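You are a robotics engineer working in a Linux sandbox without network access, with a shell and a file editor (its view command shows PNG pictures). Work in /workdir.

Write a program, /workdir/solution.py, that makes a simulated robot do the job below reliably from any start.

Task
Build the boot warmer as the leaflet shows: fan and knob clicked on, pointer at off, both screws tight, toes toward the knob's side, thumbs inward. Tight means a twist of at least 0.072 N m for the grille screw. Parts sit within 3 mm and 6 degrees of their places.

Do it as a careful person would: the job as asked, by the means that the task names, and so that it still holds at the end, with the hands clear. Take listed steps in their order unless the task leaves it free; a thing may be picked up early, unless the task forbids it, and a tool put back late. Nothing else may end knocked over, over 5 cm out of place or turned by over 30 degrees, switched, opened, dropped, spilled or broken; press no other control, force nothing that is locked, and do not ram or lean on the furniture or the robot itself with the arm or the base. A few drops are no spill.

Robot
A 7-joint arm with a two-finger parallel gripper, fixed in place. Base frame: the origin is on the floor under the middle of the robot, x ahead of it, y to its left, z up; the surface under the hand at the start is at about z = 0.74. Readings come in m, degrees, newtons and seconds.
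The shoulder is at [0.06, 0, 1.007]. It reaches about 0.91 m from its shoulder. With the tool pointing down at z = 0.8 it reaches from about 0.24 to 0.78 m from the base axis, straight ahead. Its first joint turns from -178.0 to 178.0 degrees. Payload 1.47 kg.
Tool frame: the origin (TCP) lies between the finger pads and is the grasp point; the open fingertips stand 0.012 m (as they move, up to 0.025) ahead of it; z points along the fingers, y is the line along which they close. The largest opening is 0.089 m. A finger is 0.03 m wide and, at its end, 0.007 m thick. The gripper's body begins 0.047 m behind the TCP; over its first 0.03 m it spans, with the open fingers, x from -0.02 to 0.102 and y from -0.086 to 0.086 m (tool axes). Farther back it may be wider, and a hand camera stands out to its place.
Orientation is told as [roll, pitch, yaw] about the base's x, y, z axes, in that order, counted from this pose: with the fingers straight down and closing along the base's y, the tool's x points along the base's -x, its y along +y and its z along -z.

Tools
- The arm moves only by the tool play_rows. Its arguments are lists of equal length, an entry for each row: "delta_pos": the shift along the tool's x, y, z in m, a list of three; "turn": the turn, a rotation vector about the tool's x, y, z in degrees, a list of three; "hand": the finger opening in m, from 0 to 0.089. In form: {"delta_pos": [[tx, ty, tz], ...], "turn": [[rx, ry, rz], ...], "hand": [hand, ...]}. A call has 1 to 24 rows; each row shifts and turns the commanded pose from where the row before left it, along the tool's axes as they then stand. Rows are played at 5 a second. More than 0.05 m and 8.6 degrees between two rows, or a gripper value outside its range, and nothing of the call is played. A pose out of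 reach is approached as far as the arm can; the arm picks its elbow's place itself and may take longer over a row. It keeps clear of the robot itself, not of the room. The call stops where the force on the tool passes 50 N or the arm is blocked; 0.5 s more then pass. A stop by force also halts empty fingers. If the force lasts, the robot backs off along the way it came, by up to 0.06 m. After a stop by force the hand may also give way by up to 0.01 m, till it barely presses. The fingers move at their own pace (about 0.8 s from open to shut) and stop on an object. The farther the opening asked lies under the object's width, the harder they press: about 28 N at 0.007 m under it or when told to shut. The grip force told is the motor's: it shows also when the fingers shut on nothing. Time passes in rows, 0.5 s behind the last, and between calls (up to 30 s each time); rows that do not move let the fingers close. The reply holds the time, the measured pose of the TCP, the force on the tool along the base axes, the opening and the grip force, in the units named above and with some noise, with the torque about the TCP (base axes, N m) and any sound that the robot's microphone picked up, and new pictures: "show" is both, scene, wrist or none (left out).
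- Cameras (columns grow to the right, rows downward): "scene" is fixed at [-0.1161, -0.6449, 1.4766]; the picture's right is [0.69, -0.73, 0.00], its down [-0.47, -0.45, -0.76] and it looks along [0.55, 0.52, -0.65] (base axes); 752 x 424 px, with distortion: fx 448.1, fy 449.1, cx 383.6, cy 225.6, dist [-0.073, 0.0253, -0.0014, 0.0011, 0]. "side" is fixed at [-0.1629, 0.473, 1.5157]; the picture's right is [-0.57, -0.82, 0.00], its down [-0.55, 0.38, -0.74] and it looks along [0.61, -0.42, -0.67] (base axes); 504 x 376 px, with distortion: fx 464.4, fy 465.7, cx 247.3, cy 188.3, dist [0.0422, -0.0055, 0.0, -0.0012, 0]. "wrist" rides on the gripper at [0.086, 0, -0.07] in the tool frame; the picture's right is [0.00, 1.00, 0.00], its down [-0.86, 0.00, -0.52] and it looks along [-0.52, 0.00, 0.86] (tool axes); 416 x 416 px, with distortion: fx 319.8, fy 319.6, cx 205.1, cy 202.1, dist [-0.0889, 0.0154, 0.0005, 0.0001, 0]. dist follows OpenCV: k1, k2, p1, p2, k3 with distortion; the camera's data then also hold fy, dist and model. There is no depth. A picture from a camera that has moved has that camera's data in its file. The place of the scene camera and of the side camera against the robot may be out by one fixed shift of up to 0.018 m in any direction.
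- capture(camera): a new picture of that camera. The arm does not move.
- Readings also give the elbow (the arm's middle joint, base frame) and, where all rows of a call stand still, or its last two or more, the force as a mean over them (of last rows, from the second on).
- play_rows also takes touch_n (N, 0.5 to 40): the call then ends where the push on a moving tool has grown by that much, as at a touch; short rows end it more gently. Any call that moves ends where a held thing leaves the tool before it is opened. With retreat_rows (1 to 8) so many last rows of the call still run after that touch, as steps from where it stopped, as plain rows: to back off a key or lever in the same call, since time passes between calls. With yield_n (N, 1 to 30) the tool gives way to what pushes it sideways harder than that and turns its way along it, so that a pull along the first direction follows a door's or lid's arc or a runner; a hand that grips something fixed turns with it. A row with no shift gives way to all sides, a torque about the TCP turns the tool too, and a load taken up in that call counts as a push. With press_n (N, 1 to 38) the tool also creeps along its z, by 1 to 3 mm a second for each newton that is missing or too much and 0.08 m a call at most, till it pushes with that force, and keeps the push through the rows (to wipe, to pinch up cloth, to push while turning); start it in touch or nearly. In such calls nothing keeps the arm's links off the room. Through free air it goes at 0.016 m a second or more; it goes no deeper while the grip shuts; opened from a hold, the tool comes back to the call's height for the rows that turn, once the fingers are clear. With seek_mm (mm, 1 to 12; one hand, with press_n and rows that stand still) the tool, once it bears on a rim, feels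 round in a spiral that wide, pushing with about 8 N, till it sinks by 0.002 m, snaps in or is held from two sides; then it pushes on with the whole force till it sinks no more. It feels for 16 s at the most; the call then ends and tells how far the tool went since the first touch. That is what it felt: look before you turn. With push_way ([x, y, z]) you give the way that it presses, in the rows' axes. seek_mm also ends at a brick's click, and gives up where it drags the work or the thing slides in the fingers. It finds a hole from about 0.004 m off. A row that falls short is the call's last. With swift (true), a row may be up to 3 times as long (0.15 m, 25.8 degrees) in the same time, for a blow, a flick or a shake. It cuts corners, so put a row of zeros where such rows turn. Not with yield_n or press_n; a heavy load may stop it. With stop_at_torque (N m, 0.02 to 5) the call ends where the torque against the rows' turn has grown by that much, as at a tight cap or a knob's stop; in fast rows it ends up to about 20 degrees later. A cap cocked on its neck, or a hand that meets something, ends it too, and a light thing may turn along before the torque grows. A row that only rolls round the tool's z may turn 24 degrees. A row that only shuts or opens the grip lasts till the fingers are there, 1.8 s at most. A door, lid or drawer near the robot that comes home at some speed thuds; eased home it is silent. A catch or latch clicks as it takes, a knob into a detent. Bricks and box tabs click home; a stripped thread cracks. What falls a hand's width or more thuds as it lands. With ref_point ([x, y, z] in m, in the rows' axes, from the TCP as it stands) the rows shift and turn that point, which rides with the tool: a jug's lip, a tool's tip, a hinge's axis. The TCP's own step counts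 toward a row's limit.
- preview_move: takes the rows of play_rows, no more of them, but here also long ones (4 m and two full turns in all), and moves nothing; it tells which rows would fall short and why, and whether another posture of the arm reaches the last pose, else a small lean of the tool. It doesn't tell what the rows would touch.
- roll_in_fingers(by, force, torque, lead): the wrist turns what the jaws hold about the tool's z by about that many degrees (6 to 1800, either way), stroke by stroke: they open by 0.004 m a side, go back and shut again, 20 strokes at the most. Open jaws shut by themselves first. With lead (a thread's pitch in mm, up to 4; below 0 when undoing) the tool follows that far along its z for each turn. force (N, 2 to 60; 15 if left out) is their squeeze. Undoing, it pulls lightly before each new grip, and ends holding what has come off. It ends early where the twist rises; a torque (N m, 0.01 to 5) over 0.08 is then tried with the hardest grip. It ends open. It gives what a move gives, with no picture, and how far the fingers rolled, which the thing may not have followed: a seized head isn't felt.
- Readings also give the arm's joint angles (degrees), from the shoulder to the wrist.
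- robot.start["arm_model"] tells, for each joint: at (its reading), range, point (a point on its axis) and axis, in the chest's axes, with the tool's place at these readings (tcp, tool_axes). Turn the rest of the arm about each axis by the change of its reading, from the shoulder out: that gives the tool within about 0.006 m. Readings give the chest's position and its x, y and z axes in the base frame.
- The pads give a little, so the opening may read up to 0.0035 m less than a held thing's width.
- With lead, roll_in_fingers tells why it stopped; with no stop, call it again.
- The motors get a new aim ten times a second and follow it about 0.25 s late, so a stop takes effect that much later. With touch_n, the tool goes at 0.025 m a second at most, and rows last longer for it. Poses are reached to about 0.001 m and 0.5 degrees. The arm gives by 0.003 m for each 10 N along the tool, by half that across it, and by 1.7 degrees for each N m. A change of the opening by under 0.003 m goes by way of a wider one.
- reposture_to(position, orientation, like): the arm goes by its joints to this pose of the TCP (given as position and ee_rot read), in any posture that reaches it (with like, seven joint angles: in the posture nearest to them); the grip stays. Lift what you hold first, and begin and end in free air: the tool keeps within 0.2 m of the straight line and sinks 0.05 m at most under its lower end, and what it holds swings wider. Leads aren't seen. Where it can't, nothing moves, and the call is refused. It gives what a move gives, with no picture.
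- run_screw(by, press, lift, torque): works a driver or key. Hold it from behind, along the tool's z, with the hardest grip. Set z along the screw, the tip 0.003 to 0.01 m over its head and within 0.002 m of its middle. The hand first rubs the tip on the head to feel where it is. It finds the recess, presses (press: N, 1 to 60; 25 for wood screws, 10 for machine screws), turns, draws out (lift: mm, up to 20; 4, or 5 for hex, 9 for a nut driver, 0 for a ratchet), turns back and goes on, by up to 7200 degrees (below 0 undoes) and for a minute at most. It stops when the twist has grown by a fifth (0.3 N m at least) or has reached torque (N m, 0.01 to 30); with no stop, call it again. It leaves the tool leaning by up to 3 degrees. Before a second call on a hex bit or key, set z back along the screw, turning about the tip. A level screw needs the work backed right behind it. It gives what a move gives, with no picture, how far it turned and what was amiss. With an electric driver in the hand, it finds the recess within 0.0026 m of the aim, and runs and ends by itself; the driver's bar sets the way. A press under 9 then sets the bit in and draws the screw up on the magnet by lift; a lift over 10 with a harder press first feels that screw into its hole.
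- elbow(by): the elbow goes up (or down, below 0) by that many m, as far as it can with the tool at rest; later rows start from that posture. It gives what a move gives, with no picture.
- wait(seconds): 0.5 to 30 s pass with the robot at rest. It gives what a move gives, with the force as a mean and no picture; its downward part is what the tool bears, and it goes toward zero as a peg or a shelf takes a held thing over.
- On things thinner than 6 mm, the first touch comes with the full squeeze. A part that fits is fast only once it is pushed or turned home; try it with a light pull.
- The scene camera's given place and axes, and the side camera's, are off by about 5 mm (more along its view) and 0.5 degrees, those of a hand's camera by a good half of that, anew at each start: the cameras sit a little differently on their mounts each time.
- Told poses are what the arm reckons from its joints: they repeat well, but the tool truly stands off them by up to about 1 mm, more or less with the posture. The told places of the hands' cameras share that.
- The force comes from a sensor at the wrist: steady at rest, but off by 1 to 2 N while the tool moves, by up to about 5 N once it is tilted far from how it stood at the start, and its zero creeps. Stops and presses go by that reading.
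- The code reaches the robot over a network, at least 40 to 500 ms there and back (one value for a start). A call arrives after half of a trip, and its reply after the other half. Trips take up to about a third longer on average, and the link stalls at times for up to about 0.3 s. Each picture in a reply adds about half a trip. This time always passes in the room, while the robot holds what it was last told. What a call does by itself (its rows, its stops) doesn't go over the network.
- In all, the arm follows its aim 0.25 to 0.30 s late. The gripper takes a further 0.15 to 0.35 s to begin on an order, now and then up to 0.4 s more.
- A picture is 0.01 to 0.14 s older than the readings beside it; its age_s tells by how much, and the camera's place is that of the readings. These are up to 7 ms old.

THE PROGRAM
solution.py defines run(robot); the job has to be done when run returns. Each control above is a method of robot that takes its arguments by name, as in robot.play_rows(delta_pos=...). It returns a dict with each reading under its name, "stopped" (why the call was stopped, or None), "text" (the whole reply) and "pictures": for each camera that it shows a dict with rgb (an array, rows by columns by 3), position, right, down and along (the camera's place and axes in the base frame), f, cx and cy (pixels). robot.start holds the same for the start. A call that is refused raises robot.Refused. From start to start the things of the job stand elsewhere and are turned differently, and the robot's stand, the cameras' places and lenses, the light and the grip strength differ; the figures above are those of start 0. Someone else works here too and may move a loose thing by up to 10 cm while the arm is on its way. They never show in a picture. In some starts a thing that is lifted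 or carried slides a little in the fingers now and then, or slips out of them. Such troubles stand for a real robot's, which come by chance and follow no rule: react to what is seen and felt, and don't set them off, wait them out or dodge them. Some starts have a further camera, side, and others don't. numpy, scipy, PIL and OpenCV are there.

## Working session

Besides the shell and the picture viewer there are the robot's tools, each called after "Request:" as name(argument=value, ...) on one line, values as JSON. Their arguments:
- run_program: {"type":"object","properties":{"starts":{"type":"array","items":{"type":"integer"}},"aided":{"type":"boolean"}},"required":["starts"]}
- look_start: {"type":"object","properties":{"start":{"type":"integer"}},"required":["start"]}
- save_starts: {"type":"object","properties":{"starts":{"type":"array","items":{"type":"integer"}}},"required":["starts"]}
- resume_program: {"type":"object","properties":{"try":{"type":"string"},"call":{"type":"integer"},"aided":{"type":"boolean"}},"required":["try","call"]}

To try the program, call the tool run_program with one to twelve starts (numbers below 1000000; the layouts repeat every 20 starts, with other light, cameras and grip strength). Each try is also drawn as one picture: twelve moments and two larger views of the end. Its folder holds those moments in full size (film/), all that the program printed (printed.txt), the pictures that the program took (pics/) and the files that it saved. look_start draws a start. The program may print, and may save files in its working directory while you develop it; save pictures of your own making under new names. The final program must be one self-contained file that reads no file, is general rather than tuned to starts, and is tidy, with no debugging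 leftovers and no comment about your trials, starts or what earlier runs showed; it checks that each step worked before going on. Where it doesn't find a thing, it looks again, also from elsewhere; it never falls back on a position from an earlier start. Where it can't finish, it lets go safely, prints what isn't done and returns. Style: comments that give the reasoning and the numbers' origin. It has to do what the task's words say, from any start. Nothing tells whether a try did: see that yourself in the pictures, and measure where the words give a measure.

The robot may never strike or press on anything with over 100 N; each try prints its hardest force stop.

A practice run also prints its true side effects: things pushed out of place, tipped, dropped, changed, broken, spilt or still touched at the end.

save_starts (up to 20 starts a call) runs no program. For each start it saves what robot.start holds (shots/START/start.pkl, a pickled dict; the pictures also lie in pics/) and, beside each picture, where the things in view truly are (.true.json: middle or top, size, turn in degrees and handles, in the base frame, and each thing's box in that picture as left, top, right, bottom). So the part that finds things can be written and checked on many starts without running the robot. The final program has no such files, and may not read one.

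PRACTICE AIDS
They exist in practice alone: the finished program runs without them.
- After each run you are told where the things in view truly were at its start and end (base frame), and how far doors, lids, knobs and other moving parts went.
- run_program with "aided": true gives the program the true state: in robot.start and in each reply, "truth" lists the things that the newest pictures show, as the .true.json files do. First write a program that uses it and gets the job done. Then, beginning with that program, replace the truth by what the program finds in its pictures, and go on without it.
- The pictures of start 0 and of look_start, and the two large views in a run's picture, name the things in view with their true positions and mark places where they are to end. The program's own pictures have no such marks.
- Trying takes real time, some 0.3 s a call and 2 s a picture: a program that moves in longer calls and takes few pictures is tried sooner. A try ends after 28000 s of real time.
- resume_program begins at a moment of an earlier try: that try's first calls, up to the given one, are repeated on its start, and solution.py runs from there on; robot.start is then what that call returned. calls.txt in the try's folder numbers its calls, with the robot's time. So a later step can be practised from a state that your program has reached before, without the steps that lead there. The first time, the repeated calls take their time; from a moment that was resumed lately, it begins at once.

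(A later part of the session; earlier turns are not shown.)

```bash
cd /workdir && cat src/f_arm.py src/h_steps.py src/i_handling.py
```

```text
# ---------------------------------------------------------------- the arm

DOWN = np.diag([-1.0, 1.0, -1.0])  # the tool's axes at roll, pitch and yaw 0


def tool_axes(yaw, tilt=0.0):
    """The tool with its camera toward yaw, and its fingers swung that way by tilt from straight down."""
    return rotation([0, 0, yaw + 180]) @ DOWN @ rotation([0, tilt, 0])


def azimuth(point):
    return heading(np.asarray(point) - SHOULDER)


def blend(one, other, share):
    """The pose a share of the way from one pose to another."""
    turn = rotation_vector(one[:3, :3].T @ other[:3, :3])
    return pose(one[:3, 3] + share * (other[:3, 3] - one[:3, 3]), one[:3, :3] @ rotation(share * turn))


def gap_between(one, other):
    """The distance and the angle between two poses."""
    return np.linalg.norm(one[:3, 3] - other[:3, 3]), np.linalg.norm(rotation_vector(one[:3, :3].T @ other[:3, :3]))


class Chain:
    """The arm's kinematics, from the robot's own model."""

    def __init__(self, start):
        model = start["arm_model"]
        chest = pose(start["chest position"], np.array(start["chest axes"]).T)
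        self.at, self.limits = np.array(model["at"]), np.array(model["range"])
        self.points, self.axes = carry(chest, model["point"]), unit(np.array(model["axis"]) @ chest[:3, :3].T)
        self.tool = chest @ pose(model["tcp"], Rotation.from_matrix(np.array(model["tool_axes"]).T).as_matrix())

    def forward(self, joints):
        """The tool's pose, and each joint's point and axis."""
        moved, points, axes = np.eye(4), [], []
        for point, axis, change in zip(self.points, self.axes, joints - self.at):
            points.append(moved[:3, :3] @ point + moved[:3, 3])
            axes.append(moved[:3, :3] @ axis)
            turn = rotation(axis * change)
            moved = moved @ pose(point - turn @ point, turn)
        return moved @ self.tool, np.array(points), np.array(axes)

    def solve(self, tool, like=None):
        """Joint angles for a pose, with the elbow up and clear of the joints' ends, or None; near like, if given."""
        wrist = carry(tool, [0, 0, -0.247])
        if np.linalg.norm(wrist - SHOULDER) > 0.725:  # upper arm, forearm and the wrist's offset together
            return None
        facing = azimuth(wrist)
        roll = wrap(facing - heading(np.cross(UP, tool[:3, 1])))
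        # The third joint stays at 0, unless swinging the elbow out is what keeps the last joint off its end.
        seeds = [] if like is None else [like.copy()]
        seeds += [np.array([facing - swing, 10, swing, 95, 0, 65, roll], float)
                  for swing in ((0, 30, -30, 60, -60) if abs(roll) > 140 else (0,))]
        free = [0, 1, 3, 4, 5, 6]
        for joints in seeds:
            for _ in range(30):
                reached, points, axes = self.forward(joints)
                turn = cv2.Rodrigues(tool[:3, :3] @ reached[:3, :3].T)[0].ravel()
                miss = np.r_[tool[:3, 3] - reached[:3, 3], 0.3 * turn]
                if np.linalg.norm(miss) < 1e-4:
                    joints[6] = wrap(joints[6])
                    # The elbow is straight at 23 degrees.
                    if joints[3] > 40 and np.all(np.abs(joints - self.limits.mean(1)) < np.ptp(self.limits, axis=1) / 2 - 12):
                        return joints
                    break
                slopes = np.vstack([np.cross(axes, reached[:3, 3] - points).T, 0.3 * axes.T])[:, free]
                step = slopes.T @ np.linalg.solve(slopes @ slopes.T + 1e-4 * np.eye(6), miss)
                joints[free] += np.degrees(step) * min(1, 0.4 / np.abs(step).max())
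        return None

    def links(self, joints):
        """Points along the forearm and the wrist, which are about 0.11 m thick."""
        tool, points, _ = self.forward(joints)
        flange = carry(tool, [0, 0, -0.247])
        return np.vstack([np.linspace(points[3], points[5], 9), np.linspace(points[5], flange, 3)])


def strain(joints):
    """How awkward a posture is: a wrist rolled far, an elbow nearly straight or swung out, a wrist nearly in line."""
    return (ramp(abs(joints[6]), 110, 165) + 2 * ramp(joints[3], 60, 40) + ramp(abs(joints[2]), 0, 20)
            + ramp(abs(joints[5]), 25, 5) + ramp(abs(joints[4]), 60, 110))


class Arm:
    """The robot's controls. aim is the commanded pose, which the rows count from, and tool is the measured one."""

    def __init__(self, robot):
        self.robot, self.chain = robot, Chain(robot.start)
        self.mount = np.eye(4)  # the hand camera's true pose against its told one
        self.note(robot.start)
        self.aim, self.hand = self.tool, min(self.opening, WIDE_OPEN)
        self.heard = ""

    def note(self, reply):
        self.reply, self.swinging = reply, False
        self.tool = pose(reply["position"], Rotation.from_euler("xyz", reply["ee_rot"], degrees=True).as_matrix() @ DOWN)
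        self.opening, self.joints = reply["opening"], np.array(reply["joint angles"])

    def look(self):
        """A picture from the hand. Its place is the steadiest reading of the tool's, so the next move counts from that."""
        if self.swinging:
            self.move(self.aim)
        picture = Picture(self.robot.capture(camera="wrist")["pictures"]["wrist"], self.opening)
        picture.frame, self.aim = picture.told @ self.mount, picture.tool
        return picture

    def play(self, rows, **stops):
        self.note(self.robot.play_rows(delta_pos=[row[:3, 3].tolist() for row in rows],
                                       turn=[rotation_vector(row[:3, :3]).tolist() for row in rows],
                                       hand=[float(self.hand)] * len(rows), **stops))
        self.heard += "".join(line for line in self.reply["text"].split("\n") if line.startswith("heard"))

    def is_at(self, goal):
        length, angle = gap_between(self.tool, goal)
        return length < 6 * MM and angle < 3

    def move(self, goal, touch=None, stride=0.04, rest=0):
        """Goes straight to a pose, stopping where the push grows by touch N. Tells whether it got there."""
        start = self.aim
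        length, angle = gap_between(start, goal)
        count = int(max(1, np.ceil(length / stride), np.ceil(angle / 8)))
        poses = [blend(start, goal, min(row / count, 1)) for row in range(count + rest + 1)]
        steps = [inverse(before) @ after for before, after in zip(poses, poses[1:])]
        for first in range(0, len(steps), 24):
            self.play(steps[first:first + 24], **({"touch_n": touch} if touch else {}))
            if self.reply["stopped"]:
                self.aim = self.tool
                if "on the row's line" in self.reply["text"] and length > MM:
                    share = (self.tool[:3, 3] - start[:3, 3]) @ (goal[:3, 3] - start[:3, 3]) / length ** 2
                    self.aim = blend(start, goal, share)
                return False
        if not self.is_at(goal):  # the arm may only be late
            self.play([np.eye(4)] * 4)
        self.aim = goal if touch or self.is_at(goal) else self.tool
        return self.is_at(goal)

    def roll(self, angle, pace, **stops):
        """Turns about the tool's z, by up to pace degrees a row. Tells whether nothing stopped it."""
        count = int(max(1, np.ceil(abs(angle) / pace)))
        for first in range(0, count, 24):
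            self.play([spin(angle / count)] * min(24, count - first), **stops)
            if self.reply["stopped"]:
                break
        self.aim = self.tool if stops or self.reply["stopped"] else self.aim @ spin(angle)
        return not self.reply["stopped"]

    def settle(self):
        """Takes the pose where the tool stands as its aim, so that it presses no more."""
        self.move(self.tool)

    def grip(self, opening):
        self.hand = float(np.clip(opening, 0, WIDE_OPEN))
        self.move(self.aim, rest=2)

    def swing(self, goal, joints):
        """Goes by the joints to a pose in free air. Tells whether it got there."""
        angles = Rotation.from_matrix(goal[:3, :3] @ DOWN).as_euler("xyz", degrees=True)
        try:
            self.note(self.robot.reposture_to(position=goal[:3, 3].tolist(), orientation=angles.tolist(), like=joints.tolist()))
        except self.robot.Refused:
            return False
        self.swinging = True  # such a move ends before the arm has quite come to rest
        arrived = not self.reply["stopped"] and gap_between(self.tool, goal)[0] < 6 * MM
        self.aim = goal if arrived else self.tool
        return arrived
# ---------------------------------------------------------------- the leaflet's steps

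class Seat:
    """A part's place on the base, in mm from the middle of its top: where the foot ends up and where it first meets
    its mate, which way it is turned, and by how much it may drop home where the hand cannot follow it."""

    def __init__(self, kind, at, foot, entry, yaw=0, slack=0, floor=None, clicks=False, mouth=None):
        self.kind, self.frame = kind, spin(yaw, np.array([*at, foot]) * MM)
        self.depth, self.slack, self.clicks = (entry - foot) * MM, slack * MM, clicks
        self.floor = None if floor is None else floor * MM  # the fingers must stay so high over the foot
        self.mouth = None if mouth is None else Mark(mouth(entry - foot), 1)  # the dark opening of a mate that has play
        self.forces = (1.5, 2) if kind is SCREW else (3, 7, 12, 20)  # N; a screw, held by its round head, tips easily
        self.thing = None

    def goals(self, base):
        same = twins(SCREW if self.kind is FAN else self.kind)  # the fan may go on at any turn
        return [base @ self.frame @ twin for twin in same]


def leaflet_steps():
    """The seats in the leaflet's order. A screw's seat is where it stands on its thread, before it is turned."""
    wide, narrow = functools.partial(oblong, 33.2, 23.2), functools.partial(oblong, 18.2, 12.2)
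    return [Seat(FAN, POCKET, -35, -22, clicks=True), Seat(FILTER, POCKET, -8, 0, floor=9.2), Seat(GRILLE, POCKET, 0, 8),
            *[Seat(SCREW, at, -6.7, 4, floor=12.5, mouth=functools.partial(circle, 6.2)) for at in SCREW_HOLES],
            Seat(KNOB, KNOB_SHAFT, 0, 12, clicks=True),  # its pointer is then toward -x, where OFF is printed
            *[Seat(POD, at, -31, 0, slack=12, floor=21) for at in BOOT_SOCKETS],
            *[Seat(BOOT_TUBE, at, -19, 0, floor=21) for at in BOOT_SOCKETS],
            *[Seat(COLLAR, at, 0, 91, slack=26, mouth=wide) for at in BOOT_SOCKETS],
            *[Seat(BOOT, at, 72, 91, mouth=wide) for at in BOOT_SOCKETS],
            *[Seat(GLOVE_TUBE, at, -22, 0, floor=24) for at in GLOVE_SOCKETS],
            *[Seat(GLOVE, at, 27, 43, yaw, mouth=narrow) for at, yaw in zip(GLOVE_SOCKETS, (0, 180))]]
# ---------------------------------------------------------------- looking, carrying, taking and setting down

class Setback(Exception):
    """A step did not go as it should, and may be tried again."""


def view_of(point, yaw, distance, tilt=0.0):
    """The tool pose from which the hand camera, standing toward yaw, has a point in the middle of its picture."""
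    axes = tool_axes(yaw, tilt)
    return pose(point - axes @ carry(CAMERA, distance * UP), axes)


def overview(facing, widths=(50, 50)):
    """Two fans of views over the bench: straight down on its near half, slanted on its far half.

    The hand stays over 1.02 m, which is above everything on the bench, and short of the wall.
    """
    near, far = (np.linspace(-width, width, 1 + round(2 * width / step)) for width, step in zip(widths, (25, 20)))
    views = []
    for turns, radius, height, tilt in [(near[::-1], 0.44, 1.13, 31), (far, 0.56, 1.15, 51)]:
        for turn in facing + turns:
            axes = tool_axes(turn, tilt)
            views.append(pose([*(SHOULDER + radius * spin(turn)[:3, 0])[:2], height] - axes @ CAMERA[:3, 3], axes))
    return views


class Handling:
    """What the robot does with any thing on the bench. held is the thing in the hand, and hold its pose in the tool frame."""

    def __init__(self, robot):
        self.robot, self.arm = robot, Arm(robot)
        # A picture with nothing in it to measure can make the arithmetic fail; that counts as a setback too.
        self.setbacks = (Setback, robot.Refused, ValueError, IndexError, cv2.error)
        self.bench = self.planner = None
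        self.held = self.hold = self.first_sight = None
        self.doubted = None  # the thing that was last reached for
        self.visited = []  # where this step has looked closely for missing things
        self.held_opening = 0.0
        self.handled = set()  # the kinds of which one has been in the hand
        self.survey_turns = itertools.cycle((10, -8, 3))
        self.homes = {}  # where the things stood that are not parts, and must stand again

    # -- looking

    def views(self, poses):
        """Pictures from those of some poses in free air that the arm can take."""
        pictures = []
        for tool in poses:
            joints = self.arm.chain.solve(tool)
            if joints is not None and self.arm.swing(tool, joints):
                pictures.append(self.arm.look())
        return pictures

    def turn_over(self, base, height, turns):
        """Pictures with the tool upright over the base's middle, turned by its last joint alone."""
        spot = base[:3, 3] + height * UP
        return self.views([pose(spot, tool_axes(azimuth(spot) + turn)) for turn in turns])

    def rise_to_survey(self):
        """Lifts the empty hand above the leaflet, which is 0.26 m tall, and opens it."""
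        if self.planner:
            self.rise()
            facing = azimuth(self.arm.tool[:3, 3])
            self.travel(pose(SHOULDER + 0.42 * spin(facing)[:3, 0] + 0.05 * UP, tool_axes(facing)))
        else:
            self.arm.move(raised(self.arm.aim, max(0, 1.05 - self.arm.aim[2, 3])))
        self.arm.grip(WIDE_OPEN)

    def survey(self):
        """Finds the base, the hand camera's true place, the leaflet and the loose things."""
        self.rise_to_survey()
        rough, match = sight_base([Picture(self.robot.start["pictures"]["scene"])])
        if match < 0.6:
            rough, match = sight_base(self.views(overview(10, (100, 100))))
        facing = azimuth(rough[:3, 3])
        wide = self.views(overview(facing))
        base, _ = find_base(wide)
        high = self.turn_over(base, 0.2, (0, -120, 120))
        base, share = find_base(high) if len(high) == 3 else (base, 0)
        if share < 0.1:
            raise Setback("the base was not found")
        self.arm.mount, base = calibrate([high, self.turn_over(base, 0.095, (120, 0, -120))], wide, base)
        self.arm.move(raised(self.arm.aim, 0.06))
        for picture in wide:
            picture.frame = picture.told @ self.arm.mount
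        self.bench = Bench(base, find_leaflet(wide, base)[0], wide + high)
        self.planner = Planner(self.arm.chain, self.bench)
        self.bench.search(wide + high, LOOSE_KINDS)
        if self.bench.missing():
            self.look_everywhere(self.bench.missing())

    def look_everywhere(self, kinds):
        """Looks over the whole bench again, wider and each time from other places."""
        self.rise_to_survey()
        self.track_down(kinds, self.views(overview(azimuth(self.bench.base.frame[:3, 3]) + next(self.survey_turns), (62, 70))))

    def track_down(self, kinds, pictures):
        """Takes a close look at the likeliest places where some pictures suggest a missing thing, new places first."""
        def visits(thing, spots):
            return sum(np.linalg.norm(thing.middle - spot) < 0.015 + thing.kind.shape.radius for spot in spots)

        for kind in [kind for kind in self.bench.missing() if kind in kinds]:
            found, visited = [thing for thing in self.bench.sightings(kind, pictures)[0] if thing.score > 0.3], []
            for thing in sorted(found, key=lambda thing: 0.1 * visits(thing, self.visited) - thing.score):
                if kind in self.bench.missing() and len(visited) < 4 and not visits(thing, visited):
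                    visited.append(thing.middle)
                    self.bench.things.append(thing)
                    self.inspect(thing)
            self.visited += visited

    def inspect(self, thing):
        """Finds how a thing lies, from close by and from three sides. If it is not there, it is forgotten."""
        distances = (0.14 + 1.8 * thing.kind.shape.radius) * np.array([1, 1.25, 1.6])
        self.bench.examine(thing, list(self.side_views(thing.middle, distances, (0, 15, -10), [thing])))
        if thing.score < (0.35 if thing.kind is SCREW else 0.45):
            self.bench.things.remove(thing)

    def look_again(self, thing):
        self.inspect(thing)
        if thing not in self.bench.things:
            self.look_around(thing.middle, [thing.kind])

    def side_views(self, point, distances, slants, but=()):
        """Pictures of a point from one side after another, if possible with nothing in between but some things.

        The fingers lean by the first of the slants that can be had; far out they have to point away from the robot.
        """
        self.rise()
        self.arm.grip(WIDE_OPEN)
        for turn in (0, 100, -100):
            space, screens = Space(self.bench.all()), Space(self.bench.all(but))
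            views = [view_of(point, azimuth(point) + turn * share, distance, tilt) for distance in distances
                     for share, tilt in [(1, slant) for slant in slants] + [(0.5, 55), (0.25, 55), (0.6, 31), (0.1, 60)]]
            views.sort(key=lambda view: screens.room(np.linspace(carry(view, CAMERA[:3, 3]), point + 5 * MM * UP, 40)) < 0)
            view = next((view for view in views if self.planner.reach_cost([view], space) < np.inf
                         and self.planner.has_room(space, view, None, WIDE_OPEN, None, 0.02)), None)
            if view is not None:
                self.travel(view)
                self.go(view)
                yield self.arm.look()

    def look_around(self, point, kinds):
        """Looks for missing things near a point, and if they are not there, everywhere."""
        pictures = list(self.side_views(np.r_[point[:2], TABLE], (0.34, 0.42), (15, 0)))
        kinds = kinds + [thing.kind for picture in pictures for thing in self.bench.review(picture)]
        self.track_down(kinds, pictures)
        if set(kinds) & set(self.bench.missing()):
            self.look_everywhere(kinds)

    def review(self, target=None):
        """Takes a picture and checks the bench against it. What has been moved is looked for at once."""
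        gone = self.bench.review(self.arm.look(), target)
        for thing in gone:
            if thing.kind in self.bench.missing():
                self.look_around(thing.middle, [other.kind for other in gone])
        if gone:
            raise Setback(f"the {gone[0].kind.name} was not where it had been")

    # -- moving

    def load(self):
        return None if self.held is None else carry(self.hold, self.held.kind.shape.skin)

    def grips(self):
        """The fingers are asked to shut well under the thing's width, so they close in when it is lost."""
        return self.arm.opening > self.held_opening - max(2.5 * MM, 0.15 * min(self.held_opening, 0.035))

    def check_grip(self):
        if self.held and not self.grips():
            raise Setback(f"the {self.held.kind.name} slipped out of the fingers")

    def go(self, tool, touch=None, stride=0.04):
        """A straight move that has to arrive."""
        arrived = self.arm.move(tool, touch, stride, rest=1)
        self.check_grip()
        if not arrived:
            raise Setback(f"a move fell short ({self.arm.reply['stopped']})")

    def rise(self, extra=0.0):
        """Takes the hand straight up from among the parts."""
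        above = next(self.planner.aloft(self.arm.aim, self.arm.opening, self.load(), self.arm.joints, extra), None)
        goal = above[0] if above else raised(self.arm.aim, max(0.03, TABLE + 0.22 - self.arm.aim[2, 3]))
        if gap_between(self.arm.aim, goal)[0] > 2 * MM:
            self.arm.move(goal)
            self.check_grip()

    def travel(self, goal):
        """Goes up and over to a pose from which the way to a goal is straight and free.

        The robot makes its own check of such a way; where it refuses, higher ways are tried.
        """
        for extra in (0, 0.06, 0.13, 0.2):
            self.rise(extra)
            for stops in itertools.islice(self.planner.routes(self.arm.joints, goal, self.arm.opening, self.load(), extra), 4):
                before = self.arm.tool
                arrived = all(self.arm.swing(*stop) for stop in stops)
                self.check_grip()
                if arrived:
                    return
                if gap_between(before, self.arm.tool)[0] > MM:
                    break
        raise Setback("no free way was found")

    # -- taking and setting down

    def take(self, way):
        """Looks at a thing from afar and from close by, takes it and lifts it off the bench."""
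        thing, grasp = way.thing, way.grasp

        def tool():
            return raised(grasp.tool(turned(thing, way.skew)), grasp.feel)

        self.doubted = thing
        self.planner.tried.append(tool())
        self.rise()
        self.arm.grip(grasp.opening)
        self.travel(backed(tool(), LOOK))
        for close in (False, True):
            planned = thing.frame
            if close:
                self.go(backed(tool(), LOOK))
            self.review(thing if close else None)
            space = Space(self.bench.all(but=[thing]))
            if gap_between(planned, thing.frame)[1] > 20 or space.hand_room(tool(), grasp.opening) < 0.3 * MM:
                raise Setback(f"the {thing.kind.name} needs another grasp")
        self.go(backed(tool(), 0.04))
        touched = not self.arm.move(tool(), touch=4, rest=1)
        if gap_between(self.arm.tool, tool())[0] > 3 * MM:
            raise Setback(f"the fingers met something on their way to the {thing.kind.name}")
        if touched or grasp.feel and not self.arm.move(raised(tool(), -grasp.feel - 2 * MM), touch=1.5, stride=MM):
            self.arm.move(raised(self.arm.tool, 0.6 * MM))
        self.arm.grip(grasp.width - SQUEEZE)
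        if not -4.5 * MM < self.arm.opening - grasp.width < 2.5 * MM + 0.6 * MM * abs(way.skew):
            self.arm.grip(grasp.opening)
            raise Setback(f"the fingers did not close on the {thing.kind.name} as they should")
        # The pads centre the thing between them and turn it square; along them it stays where it stood.
        off = carry(inverse(self.arm.tool), tool()[:3, 3] - grasp.feel * UP) * [1, 0, 1]
        self.held, self.hold, self.held_opening = thing, shifted(grasp.hold, off), self.arm.opening
        self.bench.things.remove(thing)
        self.handled.add(thing.kind)
        self.trace(self.arm.look())
        self.go(raised(tool(), 0.03), stride=0.015)

    def trace(self, picture):
        """Notes how the held thing looks, so that a slide between the pads will show."""
        self.first_sight = Tracing(picture, self.held.kind.shape, picture.tool @ self.hold, self.bench.shapes()), self.hold

    def check_hold(self, picture):
        """Follows a thing that has slid between the pads, down by its weight or up by a push, and tilted in doing so."""
        tool, (tracing, gripped) = picture.tool, self.first_sight
        if len(tracing.points) < 20:  # it was hidden when it was gripped
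            return self.trace(picture)
        closing, pads = tool[:3, 1], (tip_depth(self.held_opening) - 8 * MM) * UP
        up = unit(UP - closing * closing[2])
        freedom = np.array([[*up, 0, 0, 0], [*np.cross(tool[:3, :3] @ pads, closing), *closing]])

        def merit(frame):
            # Edges behind the thing can pass for its own, so the farther it would have tilted, the less that is believed.
            return tracing.agreement(picture, frame) / (1 + (gap_between(tool, frame)[1] / 14) ** 2)

        now = max(tool, tool @ self.hold @ inverse(gripped), key=merit)
        starts = [now]
        if merit(now) < 0.45:
            starts += sorted((nudged(tool, np.array([slide * MM, np.radians(tilt)]) @ freedom)
                              for slide in np.arange(-12, 5, 1.5) for tilt in range(-10, 11, 2)), key=merit)[-3:]
        best = max((fit(tracing, start, [picture], freedom, (3, 2, 2))[0] for start in starts), key=merit)
        # A screw's edges are partly reflections, which move by themselves, so it takes more to believe them.
        if merit(best) > max((1.7 if self.held.kind is SCREW else 1.15) * merit(now) + 0.03, 0.25):
            self.hold = inverse(tool) @ best @ gripped
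        elif merit(now) > 0.25:
            self.hold = inverse(tool) @ now @ gripped

    def let_go(self, gap):
        """Opens the hand where it is; the thing is taken to stay where it was held."""
        thing = self.held
        thing.frame = self.arm.tool @ self.hold
        self.held = None
        self.bench.things.append(thing)
        self.arm.settle()
        self.arm.grip(self.held_opening + 2 * gap)
        return thing

    def set_down(self, goal):
        """Brings the held thing to a pose on the bench, by touch, and leaves it there."""
        self.travel(raised(goal @ inverse(self.hold), 0.02))
        self.check_hold(self.arm.look())
        self.go(raised(goal @ inverse(self.hold), 0.02))
        self.arm.move(raised(self.arm.aim, -0.026), touch=2, stride=(1 if self.held.kind is SCREW else 3) * MM)
        self.check_grip()
        thing = self.let_go(4 * MM)
        thing.frame = goal
        self.rise()

    def free_spots(self, thing):
        return self.planner.free_spots(thing, [Thing(kind, frame) for kind, frame in self.homes.items()])

    def shift(self, thing, onward=None):
        """Takes a thing to a free spot in easy reach."""
        way = self.planner.to_bench(thing, self.free_spots(thing), onward)
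        if way.grasp:
            self.take(way)
            self.set_down(way.goal)
        else:
            self.drag(thing)
        if thing.fallen or not way.grasp:
            self.look_again(thing)

    def drag(self, thing):
        """Where the fingers cannot get round a thing, they press lightly on its top and draw it away."""
        tools = self.planner.to_drag(thing)
        self.doubted = thing
        if not tools:
            raise Setback(f"no way was found to take the {thing.kind.name}")
        self.rise()
        self.arm.grip(0)
        self.travel(raised(tools[0], 0.015))
        self.go(raised(tools[0], 0.015))
        self.arm.move(raised(tools[0], -6 * MM), touch=2, stride=2 * MM)
        self.arm.play([pose((inverse(tools[0]) @ tools[1])[:3, 3] / 8)] * 8, press_n=3)
        self.arm.aim = self.arm.tool
        self.go(raised(self.arm.aim, 0.02))

    def stand_up(self, thing):
        """A step toward having a fallen thing on its foot. It may first need a place and a turn that suit the arm."""
        spots = self.free_spots(thing)
        way = self.planner.to_upright(thing, spots[:2])
        if way.grasp:
            self.take(way)
            self.set_down(way.goal)
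            self.look_again(thing)
        elif not self.clear_way(lambda ignore: self.planner.to_bench(thing, spots[:1], ignore=ignore).grasp, [thing.frame]):
            self.shift(thing, lambda stand_in: self.planner.to_upright(stand_in, [stand_in.middle], [thing]).cost)

    def clear_way(self, works, near):
        """Moves a loose part aside without which a step could be planned. Tells whether there was one."""
        loose = [thing for thing in self.bench.things if not thing.fitted and thing.kind not in (BLOCK, DRIVER)]
        blockers = [thing for thing in loose if 0.005 < min(apart(thing.frame, frame) for frame in near) < 0.25]
        if not blockers or works([]) or not works(blockers):
            return False
        for thing in sorted(blockers, key=lambda thing: -min(apart(thing.frame, frame) for frame in near)):
            if works(rest := [other for other in blockers if other is not thing]):
                blockers = rest
        for thing in blockers:
            self.shift(thing)
        return bool(blockers)

    def recover(self):
        """After a setback: puts back what is still held and looks closely at it, or looks for what has fallen."""
        if self.held and self.grips():
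            try:
                self.go(raised(self.arm.aim, 0.02))
                self.set_down(self.held.frame)
            except self.setbacks as setback:
                print(f"setback: {setback}")
        if self.held:
            kind, where = self.held.kind, carry(self.arm.tool @ self.hold, self.held.kind.shape.middle)
            if self.grips():
                self.arm.move(raised(self.arm.aim, TABLE - self.arm.aim[2, 3]), touch=2)
                self.bench.things.remove(self.let_go(4 * MM))
            self.held = None
            self.look_around(where, [kind])
        elif self.doubted in self.bench.things and not self.doubted.fitted:
            self.look_again(self.doubted)
        self.doubted = None
        self.rise()
```

Request:
run_program(starts=[48,49,50,51])

```text
start 48: the program ran to its end; ended at 1836 s after 1051 calls; force stops 0; side effects: none; picture: runs/044_start48/film.png
truly, at the start (base frame, m): filter pad middle [0.444, 0.081, 0.748], turned -112.0 degrees; fan grille middle [0.65, 0.268, 0.752], turned 95.0 degrees; scent pod middle [0.103, 0.397, 0.758], turned -113.0 degrees; boot tube middle [0.155, 0.447, 0.795], turned -113.0 degrees; drip collar middle [0.404, 0.702, 0.746], turned 89.0 degrees; boot nozzle middle [0.109, 0.575, 0.77], turned -17.0 degrees; glove tube middle [0.172, 0.536, 0.772], turned 51.0 degrees; glove nozzle middle [0.714, 0.161, 0.775], turned -169.0 degrees; scent pod middle [0.23, 0.5, 0.758], turned 145.0 degrees; boot tube middle [0.21, 0.625, 0.795], turned -39.0 degrees; drip collar middle [0.185, 0.74, 0.746], turned 4.0 degrees; boot nozzle middle [0.299, 0.544, 0.77], turned 116.0 degrees; glove tube middle [0.05, 0.468, 0.772], turned -22.0 degrees; glove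 nozzle middle [0.838, 0.133, 0.775], turned -118.0 degrees; fan wheel middle [0.738, 0.063, 0.752], turned 114.0 degrees; grille screw middle [0.584, 0.182, 0.75], turned 46.0 degrees
truly, at the end (base frame, m): filter pad middle [0.445, 0.374, 0.795], turned -135.0 degrees; fan grille middle [0.445, 0.374, 0.807], turned 135.0 degrees; scent pod middle [0.535, 0.334, 0.782], turned 135.0 degrees; boot tube middle [0.405, 0.465, 0.831], turned 135.0 degrees; drip collar middle [0.534, 0.334, 0.801], turned -45.0 degrees; boot nozzle middle [0.394, 0.453, 0.897], turned -45.0 degrees; glove tube middle [0.341, 0.401, 0.805], turned -45.0 degrees; glove nozzle middle [0.466, 0.275, 0.857], turned 135.0 degrees; scent pod middle [0.405, 0.465, 0.782], turned 134.0 degrees; boot tube middle [0.535, 0.334, 0.831], turned 135.0 degrees; drip collar middle [0.406, 0.465, 0.801], turned -45.0 degrees; boot nozzle middle [0.524, 0.323, 0.897], turned -45.0 degrees; glove tube middle [0.47, 0.271, 0.805], turned 135.0 degrees; glove nozzle middle [0.345, 0.397, 0.857], turned -45.0 degrees; fan wheel middle [0.444, 0.374, 0.772], turned 105.0 degrees; grille screw middle [0.413, 0.343, 0.793], turned 13.0 degrees
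fitted: fan wheel
fitted: filter pad
fitted: grille
fitted: screw
fitted: screw
tightened: screw
tightened: screw
fitted: knob
fitted: scent pod
fitted: scent pod
setback: the boot tube slipped out of the fingers
fitted: boot tube
fitted: boot tube
fitted: drip collar
fitted: drip collar
fitted: boot nozzle
fitted: boot nozzle
fitted: glove tube
fitted: glove tube
fitted: glove nozzle
fitted: glove nozzle

start 49: the program ran to its end; ended at 1531 s after 939 calls; force stops 0; side effects: none; picture: runs/044_start49/film.png
truly, at the start (base frame, m): filter pad middle [0.436, -0.279, 0.748], turned -100.0 degrees; fan grille middle [0.602, -0.26, 0.752], turned 68.0 degrees; scent pod middle [0.665, 0.052, 0.758], turned -47.0 degrees; boot tube middle [0.565, 0.169, 0.795], turned -28.0 degrees; drip collar middle [0.367, 0.133, 0.746], turned 31.0 degrees; boot nozzle middle [0.417, 0.405, 0.77], turned 16.0 degrees; glove tube middle [0.496, 0.125, 0.772], turned -149.0 degrees; glove nozzle middle [0.506, -0.468, 0.775], turned 103.0 degrees; scent pod middle [0.407, 0.261, 0.758], turned -45.0 degrees; boot tube middle [0.532, 0.265, 0.795], turned 18.0 degrees; drip collar middle [0.317, 0.26, 0.746], turned 152.0 degrees; boot nozzle middle [0.689, 0.284, 0.77], turned -119.0 degrees; glove tube middle [0.47, 0.252, 0.772], turned 16.0 degrees; glove nozzle middle [0.657, -0.431, 0.775], turned 43.0 degrees; fan wheel middle [0.33, -0.249, 0.752], turned -90.0 degrees; grille screw middle [0.49, -0.354, 0.75], turned -39.0 degrees
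truly, at the end (base frame, m): filter pad middle [0.529, -0.05, 0.795], turned -180.0 degrees; fan grille middle [0.529, -0.049, 0.807], turned 91.0 degrees; scent pod middle [0.565, -0.143, 0.782], turned -91.0 degrees; boot tube middle [0.564, 0.042, 0.831], turned -90.0 degrees; drip collar middle [0.564, -0.141, 0.801], turned -90.0 degrees; boot nozzle middle [0.549, 0.042, 0.897], turned -90.0 degrees; glove tube middle [0.473, -0.142, 0.805], turned -90.0 degrees; glove nozzle middle [0.474, 0.036, 0.857], turned -90.0 degrees; scent pod middle [0.565, 0.043, 0.782], turned -90.0 degrees; boot tube middle [0.564, -0.142, 0.831], turned -90.0 degrees; drip collar middle [0.564, 0.042, 0.801], turned -90.0 degrees; boot nozzle middle [0.548, -0.143, 0.897], turned -90.0 degrees; glove tube middle [0.474, 0.042, 0.805], turned 90.0 degrees; glove nozzle middle [0.473, -0.136, 0.857], turned 90.0 degrees; fan wheel middle [0.529, -0.05, 0.772], turned -120.0 degrees; grille screw middle [0.573, -0.05, 0.793], turned 34.0 degrees
fitted: fan wheel
fitted: filter pad
fitted: grille
fitted: screw
fitted: screw
tightened: screw
tightened: screw
fitted: knob
fitted: scent pod
fitted: scent pod
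fitted: boot tube
fitted: boot tube
fitted: drip collar
fitted: drip collar
fitted: boot nozzle
fitted: boot nozzle
fitted: glove tube
fitted: glove tube
fitted: glove nozzle
fitted: glove nozzle

start 50: the program ran to its end; ended at 1893 s after 967 calls; force stops 0; side effects: none; picture: runs/044_start50/film.png
truly, at the start (base frame, m): filter pad middle [0.666, 0.29, 0.748], turned 76.0 degrees; fan grille middle [0.611, 0.191, 0.752], turned -146.0 degrees; scent pod middle [0.317, 0.183, 0.758], turned 138.0 degrees; boot tube middle [0.366, 0.606, 0.795], turned 8.0 degrees; drip collar middle [0.275, 0.622, 0.746], turned 129.0 degrees; boot nozzle middle [0.248, 0.508, 0.77], turned -23.0 degrees; glove tube middle [0.219, 0.38, 0.772], turned 157.0 degrees; glove nozzle middle [0.734, 0.017, 0.775], turned 65.0 degrees; scent pod middle [0.135, 0.488, 0.758], turned 96.0 degrees; boot tube middle [0.38, 0.678, 0.795], turned -34.0 degrees; drip collar middle [0.184, 0.705, 0.746], turned 168.0 degrees; boot nozzle middle [0.046, 0.545, 0.77], turned -33.0 degrees; glove tube middle [0.459, 0.681, 0.772], turned -27.0 degrees; glove nozzle middle [0.775, 0.17, 0.775], turned -145.0 degrees; fan wheel middle [0.52, 0.005, 0.752], turned 11.0 degrees; grille screw middle [0.527, 0.17, 0.75], turned -109.0 degrees
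truly, at the end (base frame, m): filter pad middle [0.444, 0.374, 0.795], turned 45.0 degrees; fan grille middle [0.444, 0.374, 0.807], turned 135.0 degrees; scent pod middle [0.404, 0.464, 0.782], turned 135.0 degrees; boot tube middle [0.404, 0.465, 0.831], turned -45.0 degrees; drip collar middle [0.404, 0.465, 0.801], turned -44.0 degrees; boot nozzle middle [0.523, 0.322, 0.897], turned -45.0 degrees; glove tube middle [0.34, 0.4, 0.805], turned -45.0 degrees; glove nozzle middle [0.734, 0.017, 0.775], turned 65.0 degrees; scent pod middle [0.535, 0.334, 0.782], turned -45.0 degrees; boot tube middle [0.535, 0.334, 0.831], turned -45.0 degrees; drip collar middle [0.534, 0.334, 0.801], turned 135.0 degrees; boot nozzle middle [0.393, 0.454, 0.897], turned -45.0 degrees; glove tube middle [0.459, 0.681, 0.772], turned -27.0 degrees; glove nozzle middle [0.775, 0.17, 0.775], turned -145.0 degrees; fan wheel middle [0.444, 0.374, 0.772], turned -45.0 degrees; grille screw middle [0.413, 0.343, 0.793], turned 131.0 degrees
fitted: fan wheel
fitted: filter pad
fitted: grille
fitted: screw
fitted: screw
tightened: screw
tightened: screw
fitted: knob
fitted: scent pod
fitted: scent pod
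fitted: boot tube
fitted: boot tube
fitted: drip collar
fitted: drip collar
fitted: boot nozzle
fitted: boot nozzle
fitted: glove tube
setback: no way was found to take the glove tube
setback: no way was found to take the glove tube
setback: no way was found to take the glove tube
setback: no way was found to take the glove tube
setback: no way was found to take the glove tube
setback: no way was found to take the glove tube
setback: no way was found to take the glove tube
setback: no way was found to take the glove tube
setback: no way was found to take the glove tube
setback: no way was found to take the glove tube
stopped: too many setbacks
not done: fit a glove tube, fit a glove nozzle, fit a glove nozzle

start 51: the program ran to its end; ended at 1473 s after 1020 calls; force stops 0; side effects: none; picture: runs/044_start51/film.png
truly, at the start (base frame, m): filter pad middle [0.682, 0.083, 0.748], turned 43.0 degrees; fan grille middle [0.9, 0.094, 0.752], turned -147.0 degrees; scent pod middle [0.335, 0.141, 0.758], turned 32.0 degrees; boot tube middle [0.324, 0.466, 0.795], turned -136.0 degrees; drip collar middle [0.414, 0.428, 0.746], turned -160.0 degrees; boot nozzle middle [0.414, 0.547, 0.77], turned 148.0 degrees; glove tube middle [0.086, 0.543, 0.772], turned 110.0 degrees; glove nozzle middle [0.799, 0.021, 0.775], turned -104.0 degrees; scent pod middle [0.253, 0.25, 0.758], turned -171.0 degrees; boot tube middle [0.29, 0.413, 0.795], turned 31.0 degrees; drip collar middle [0.245, 0.524, 0.746], turned -151.0 degrees; boot nozzle middle [0.167, 0.417, 0.77], turned -28.0 degrees; glove tube middle [0.254, 0.365, 0.772], turned 56.0 degrees; glove nozzle middle [0.777, 0.192, 0.775], turned -131.0 degrees; fan wheel middle [0.593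, 0.052, 0.752], turned 131.0 degrees; grille screw middle [0.747, 0.111, 0.75], turned -119.0 degrees
truly, at the end (base frame, m): filter pad middle [0.55, 0.268, 0.795], turned -45.0 degrees; fan grille middle [0.551, 0.268, 0.807], turned 135.0 degrees; scent pod middle [0.511, 0.358, 0.782], turned -46.0 degrees; boot tube middle [0.641, 0.228, 0.831], turned 134.0 degrees; drip collar middle [0.64, 0.228, 0.801], turned 135.0 degrees; boot nozzle middle [0.629, 0.217, 0.897], turned -45.0 degrees; glove tube middle [0.576, 0.165, 0.805], turned 135.0 degrees; glove nozzle middle [0.572, 0.168, 0.857], turned 135.0 degrees; scent pod middle [0.64, 0.228, 0.782], turned 135.0 degrees; boot tube middle [0.511, 0.358, 0.831], turned -45.0 degrees; drip collar middle [0.511, 0.359, 0.801], turned 135.0 degrees; boot nozzle middle [0.5, 0.346, 0.897], turned -45.0 degrees; glove tube middle [0.447, 0.294, 0.805], turned 135.0 degrees; glove nozzle middle [0.451, 0.29, 0.857], turned -45.0 degrees; fan wheel middle [0.55, 0.268, 0.772], turned 75.0 degrees; grille screw middle [0.519, 0.237, 0.793], turned 160.0 degrees
fitted: fan wheel
fitted: filter pad
setback: no free way was found
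setback: no free way was found
fitted: grille
fitted: screw
fitted: screw
tightened: screw
tightened: screw
fitted: knob
fitted: scent pod
fitted: scent pod
fitted: boot tube
fitted: boot tube
fitted: drip collar
fitted: drip collar
fitted: boot nozzle
fitted: boot nozzle
fitted: glove tube
fitted: glove tube
fitted: glove nozzle
fitted: glove nozzle
```

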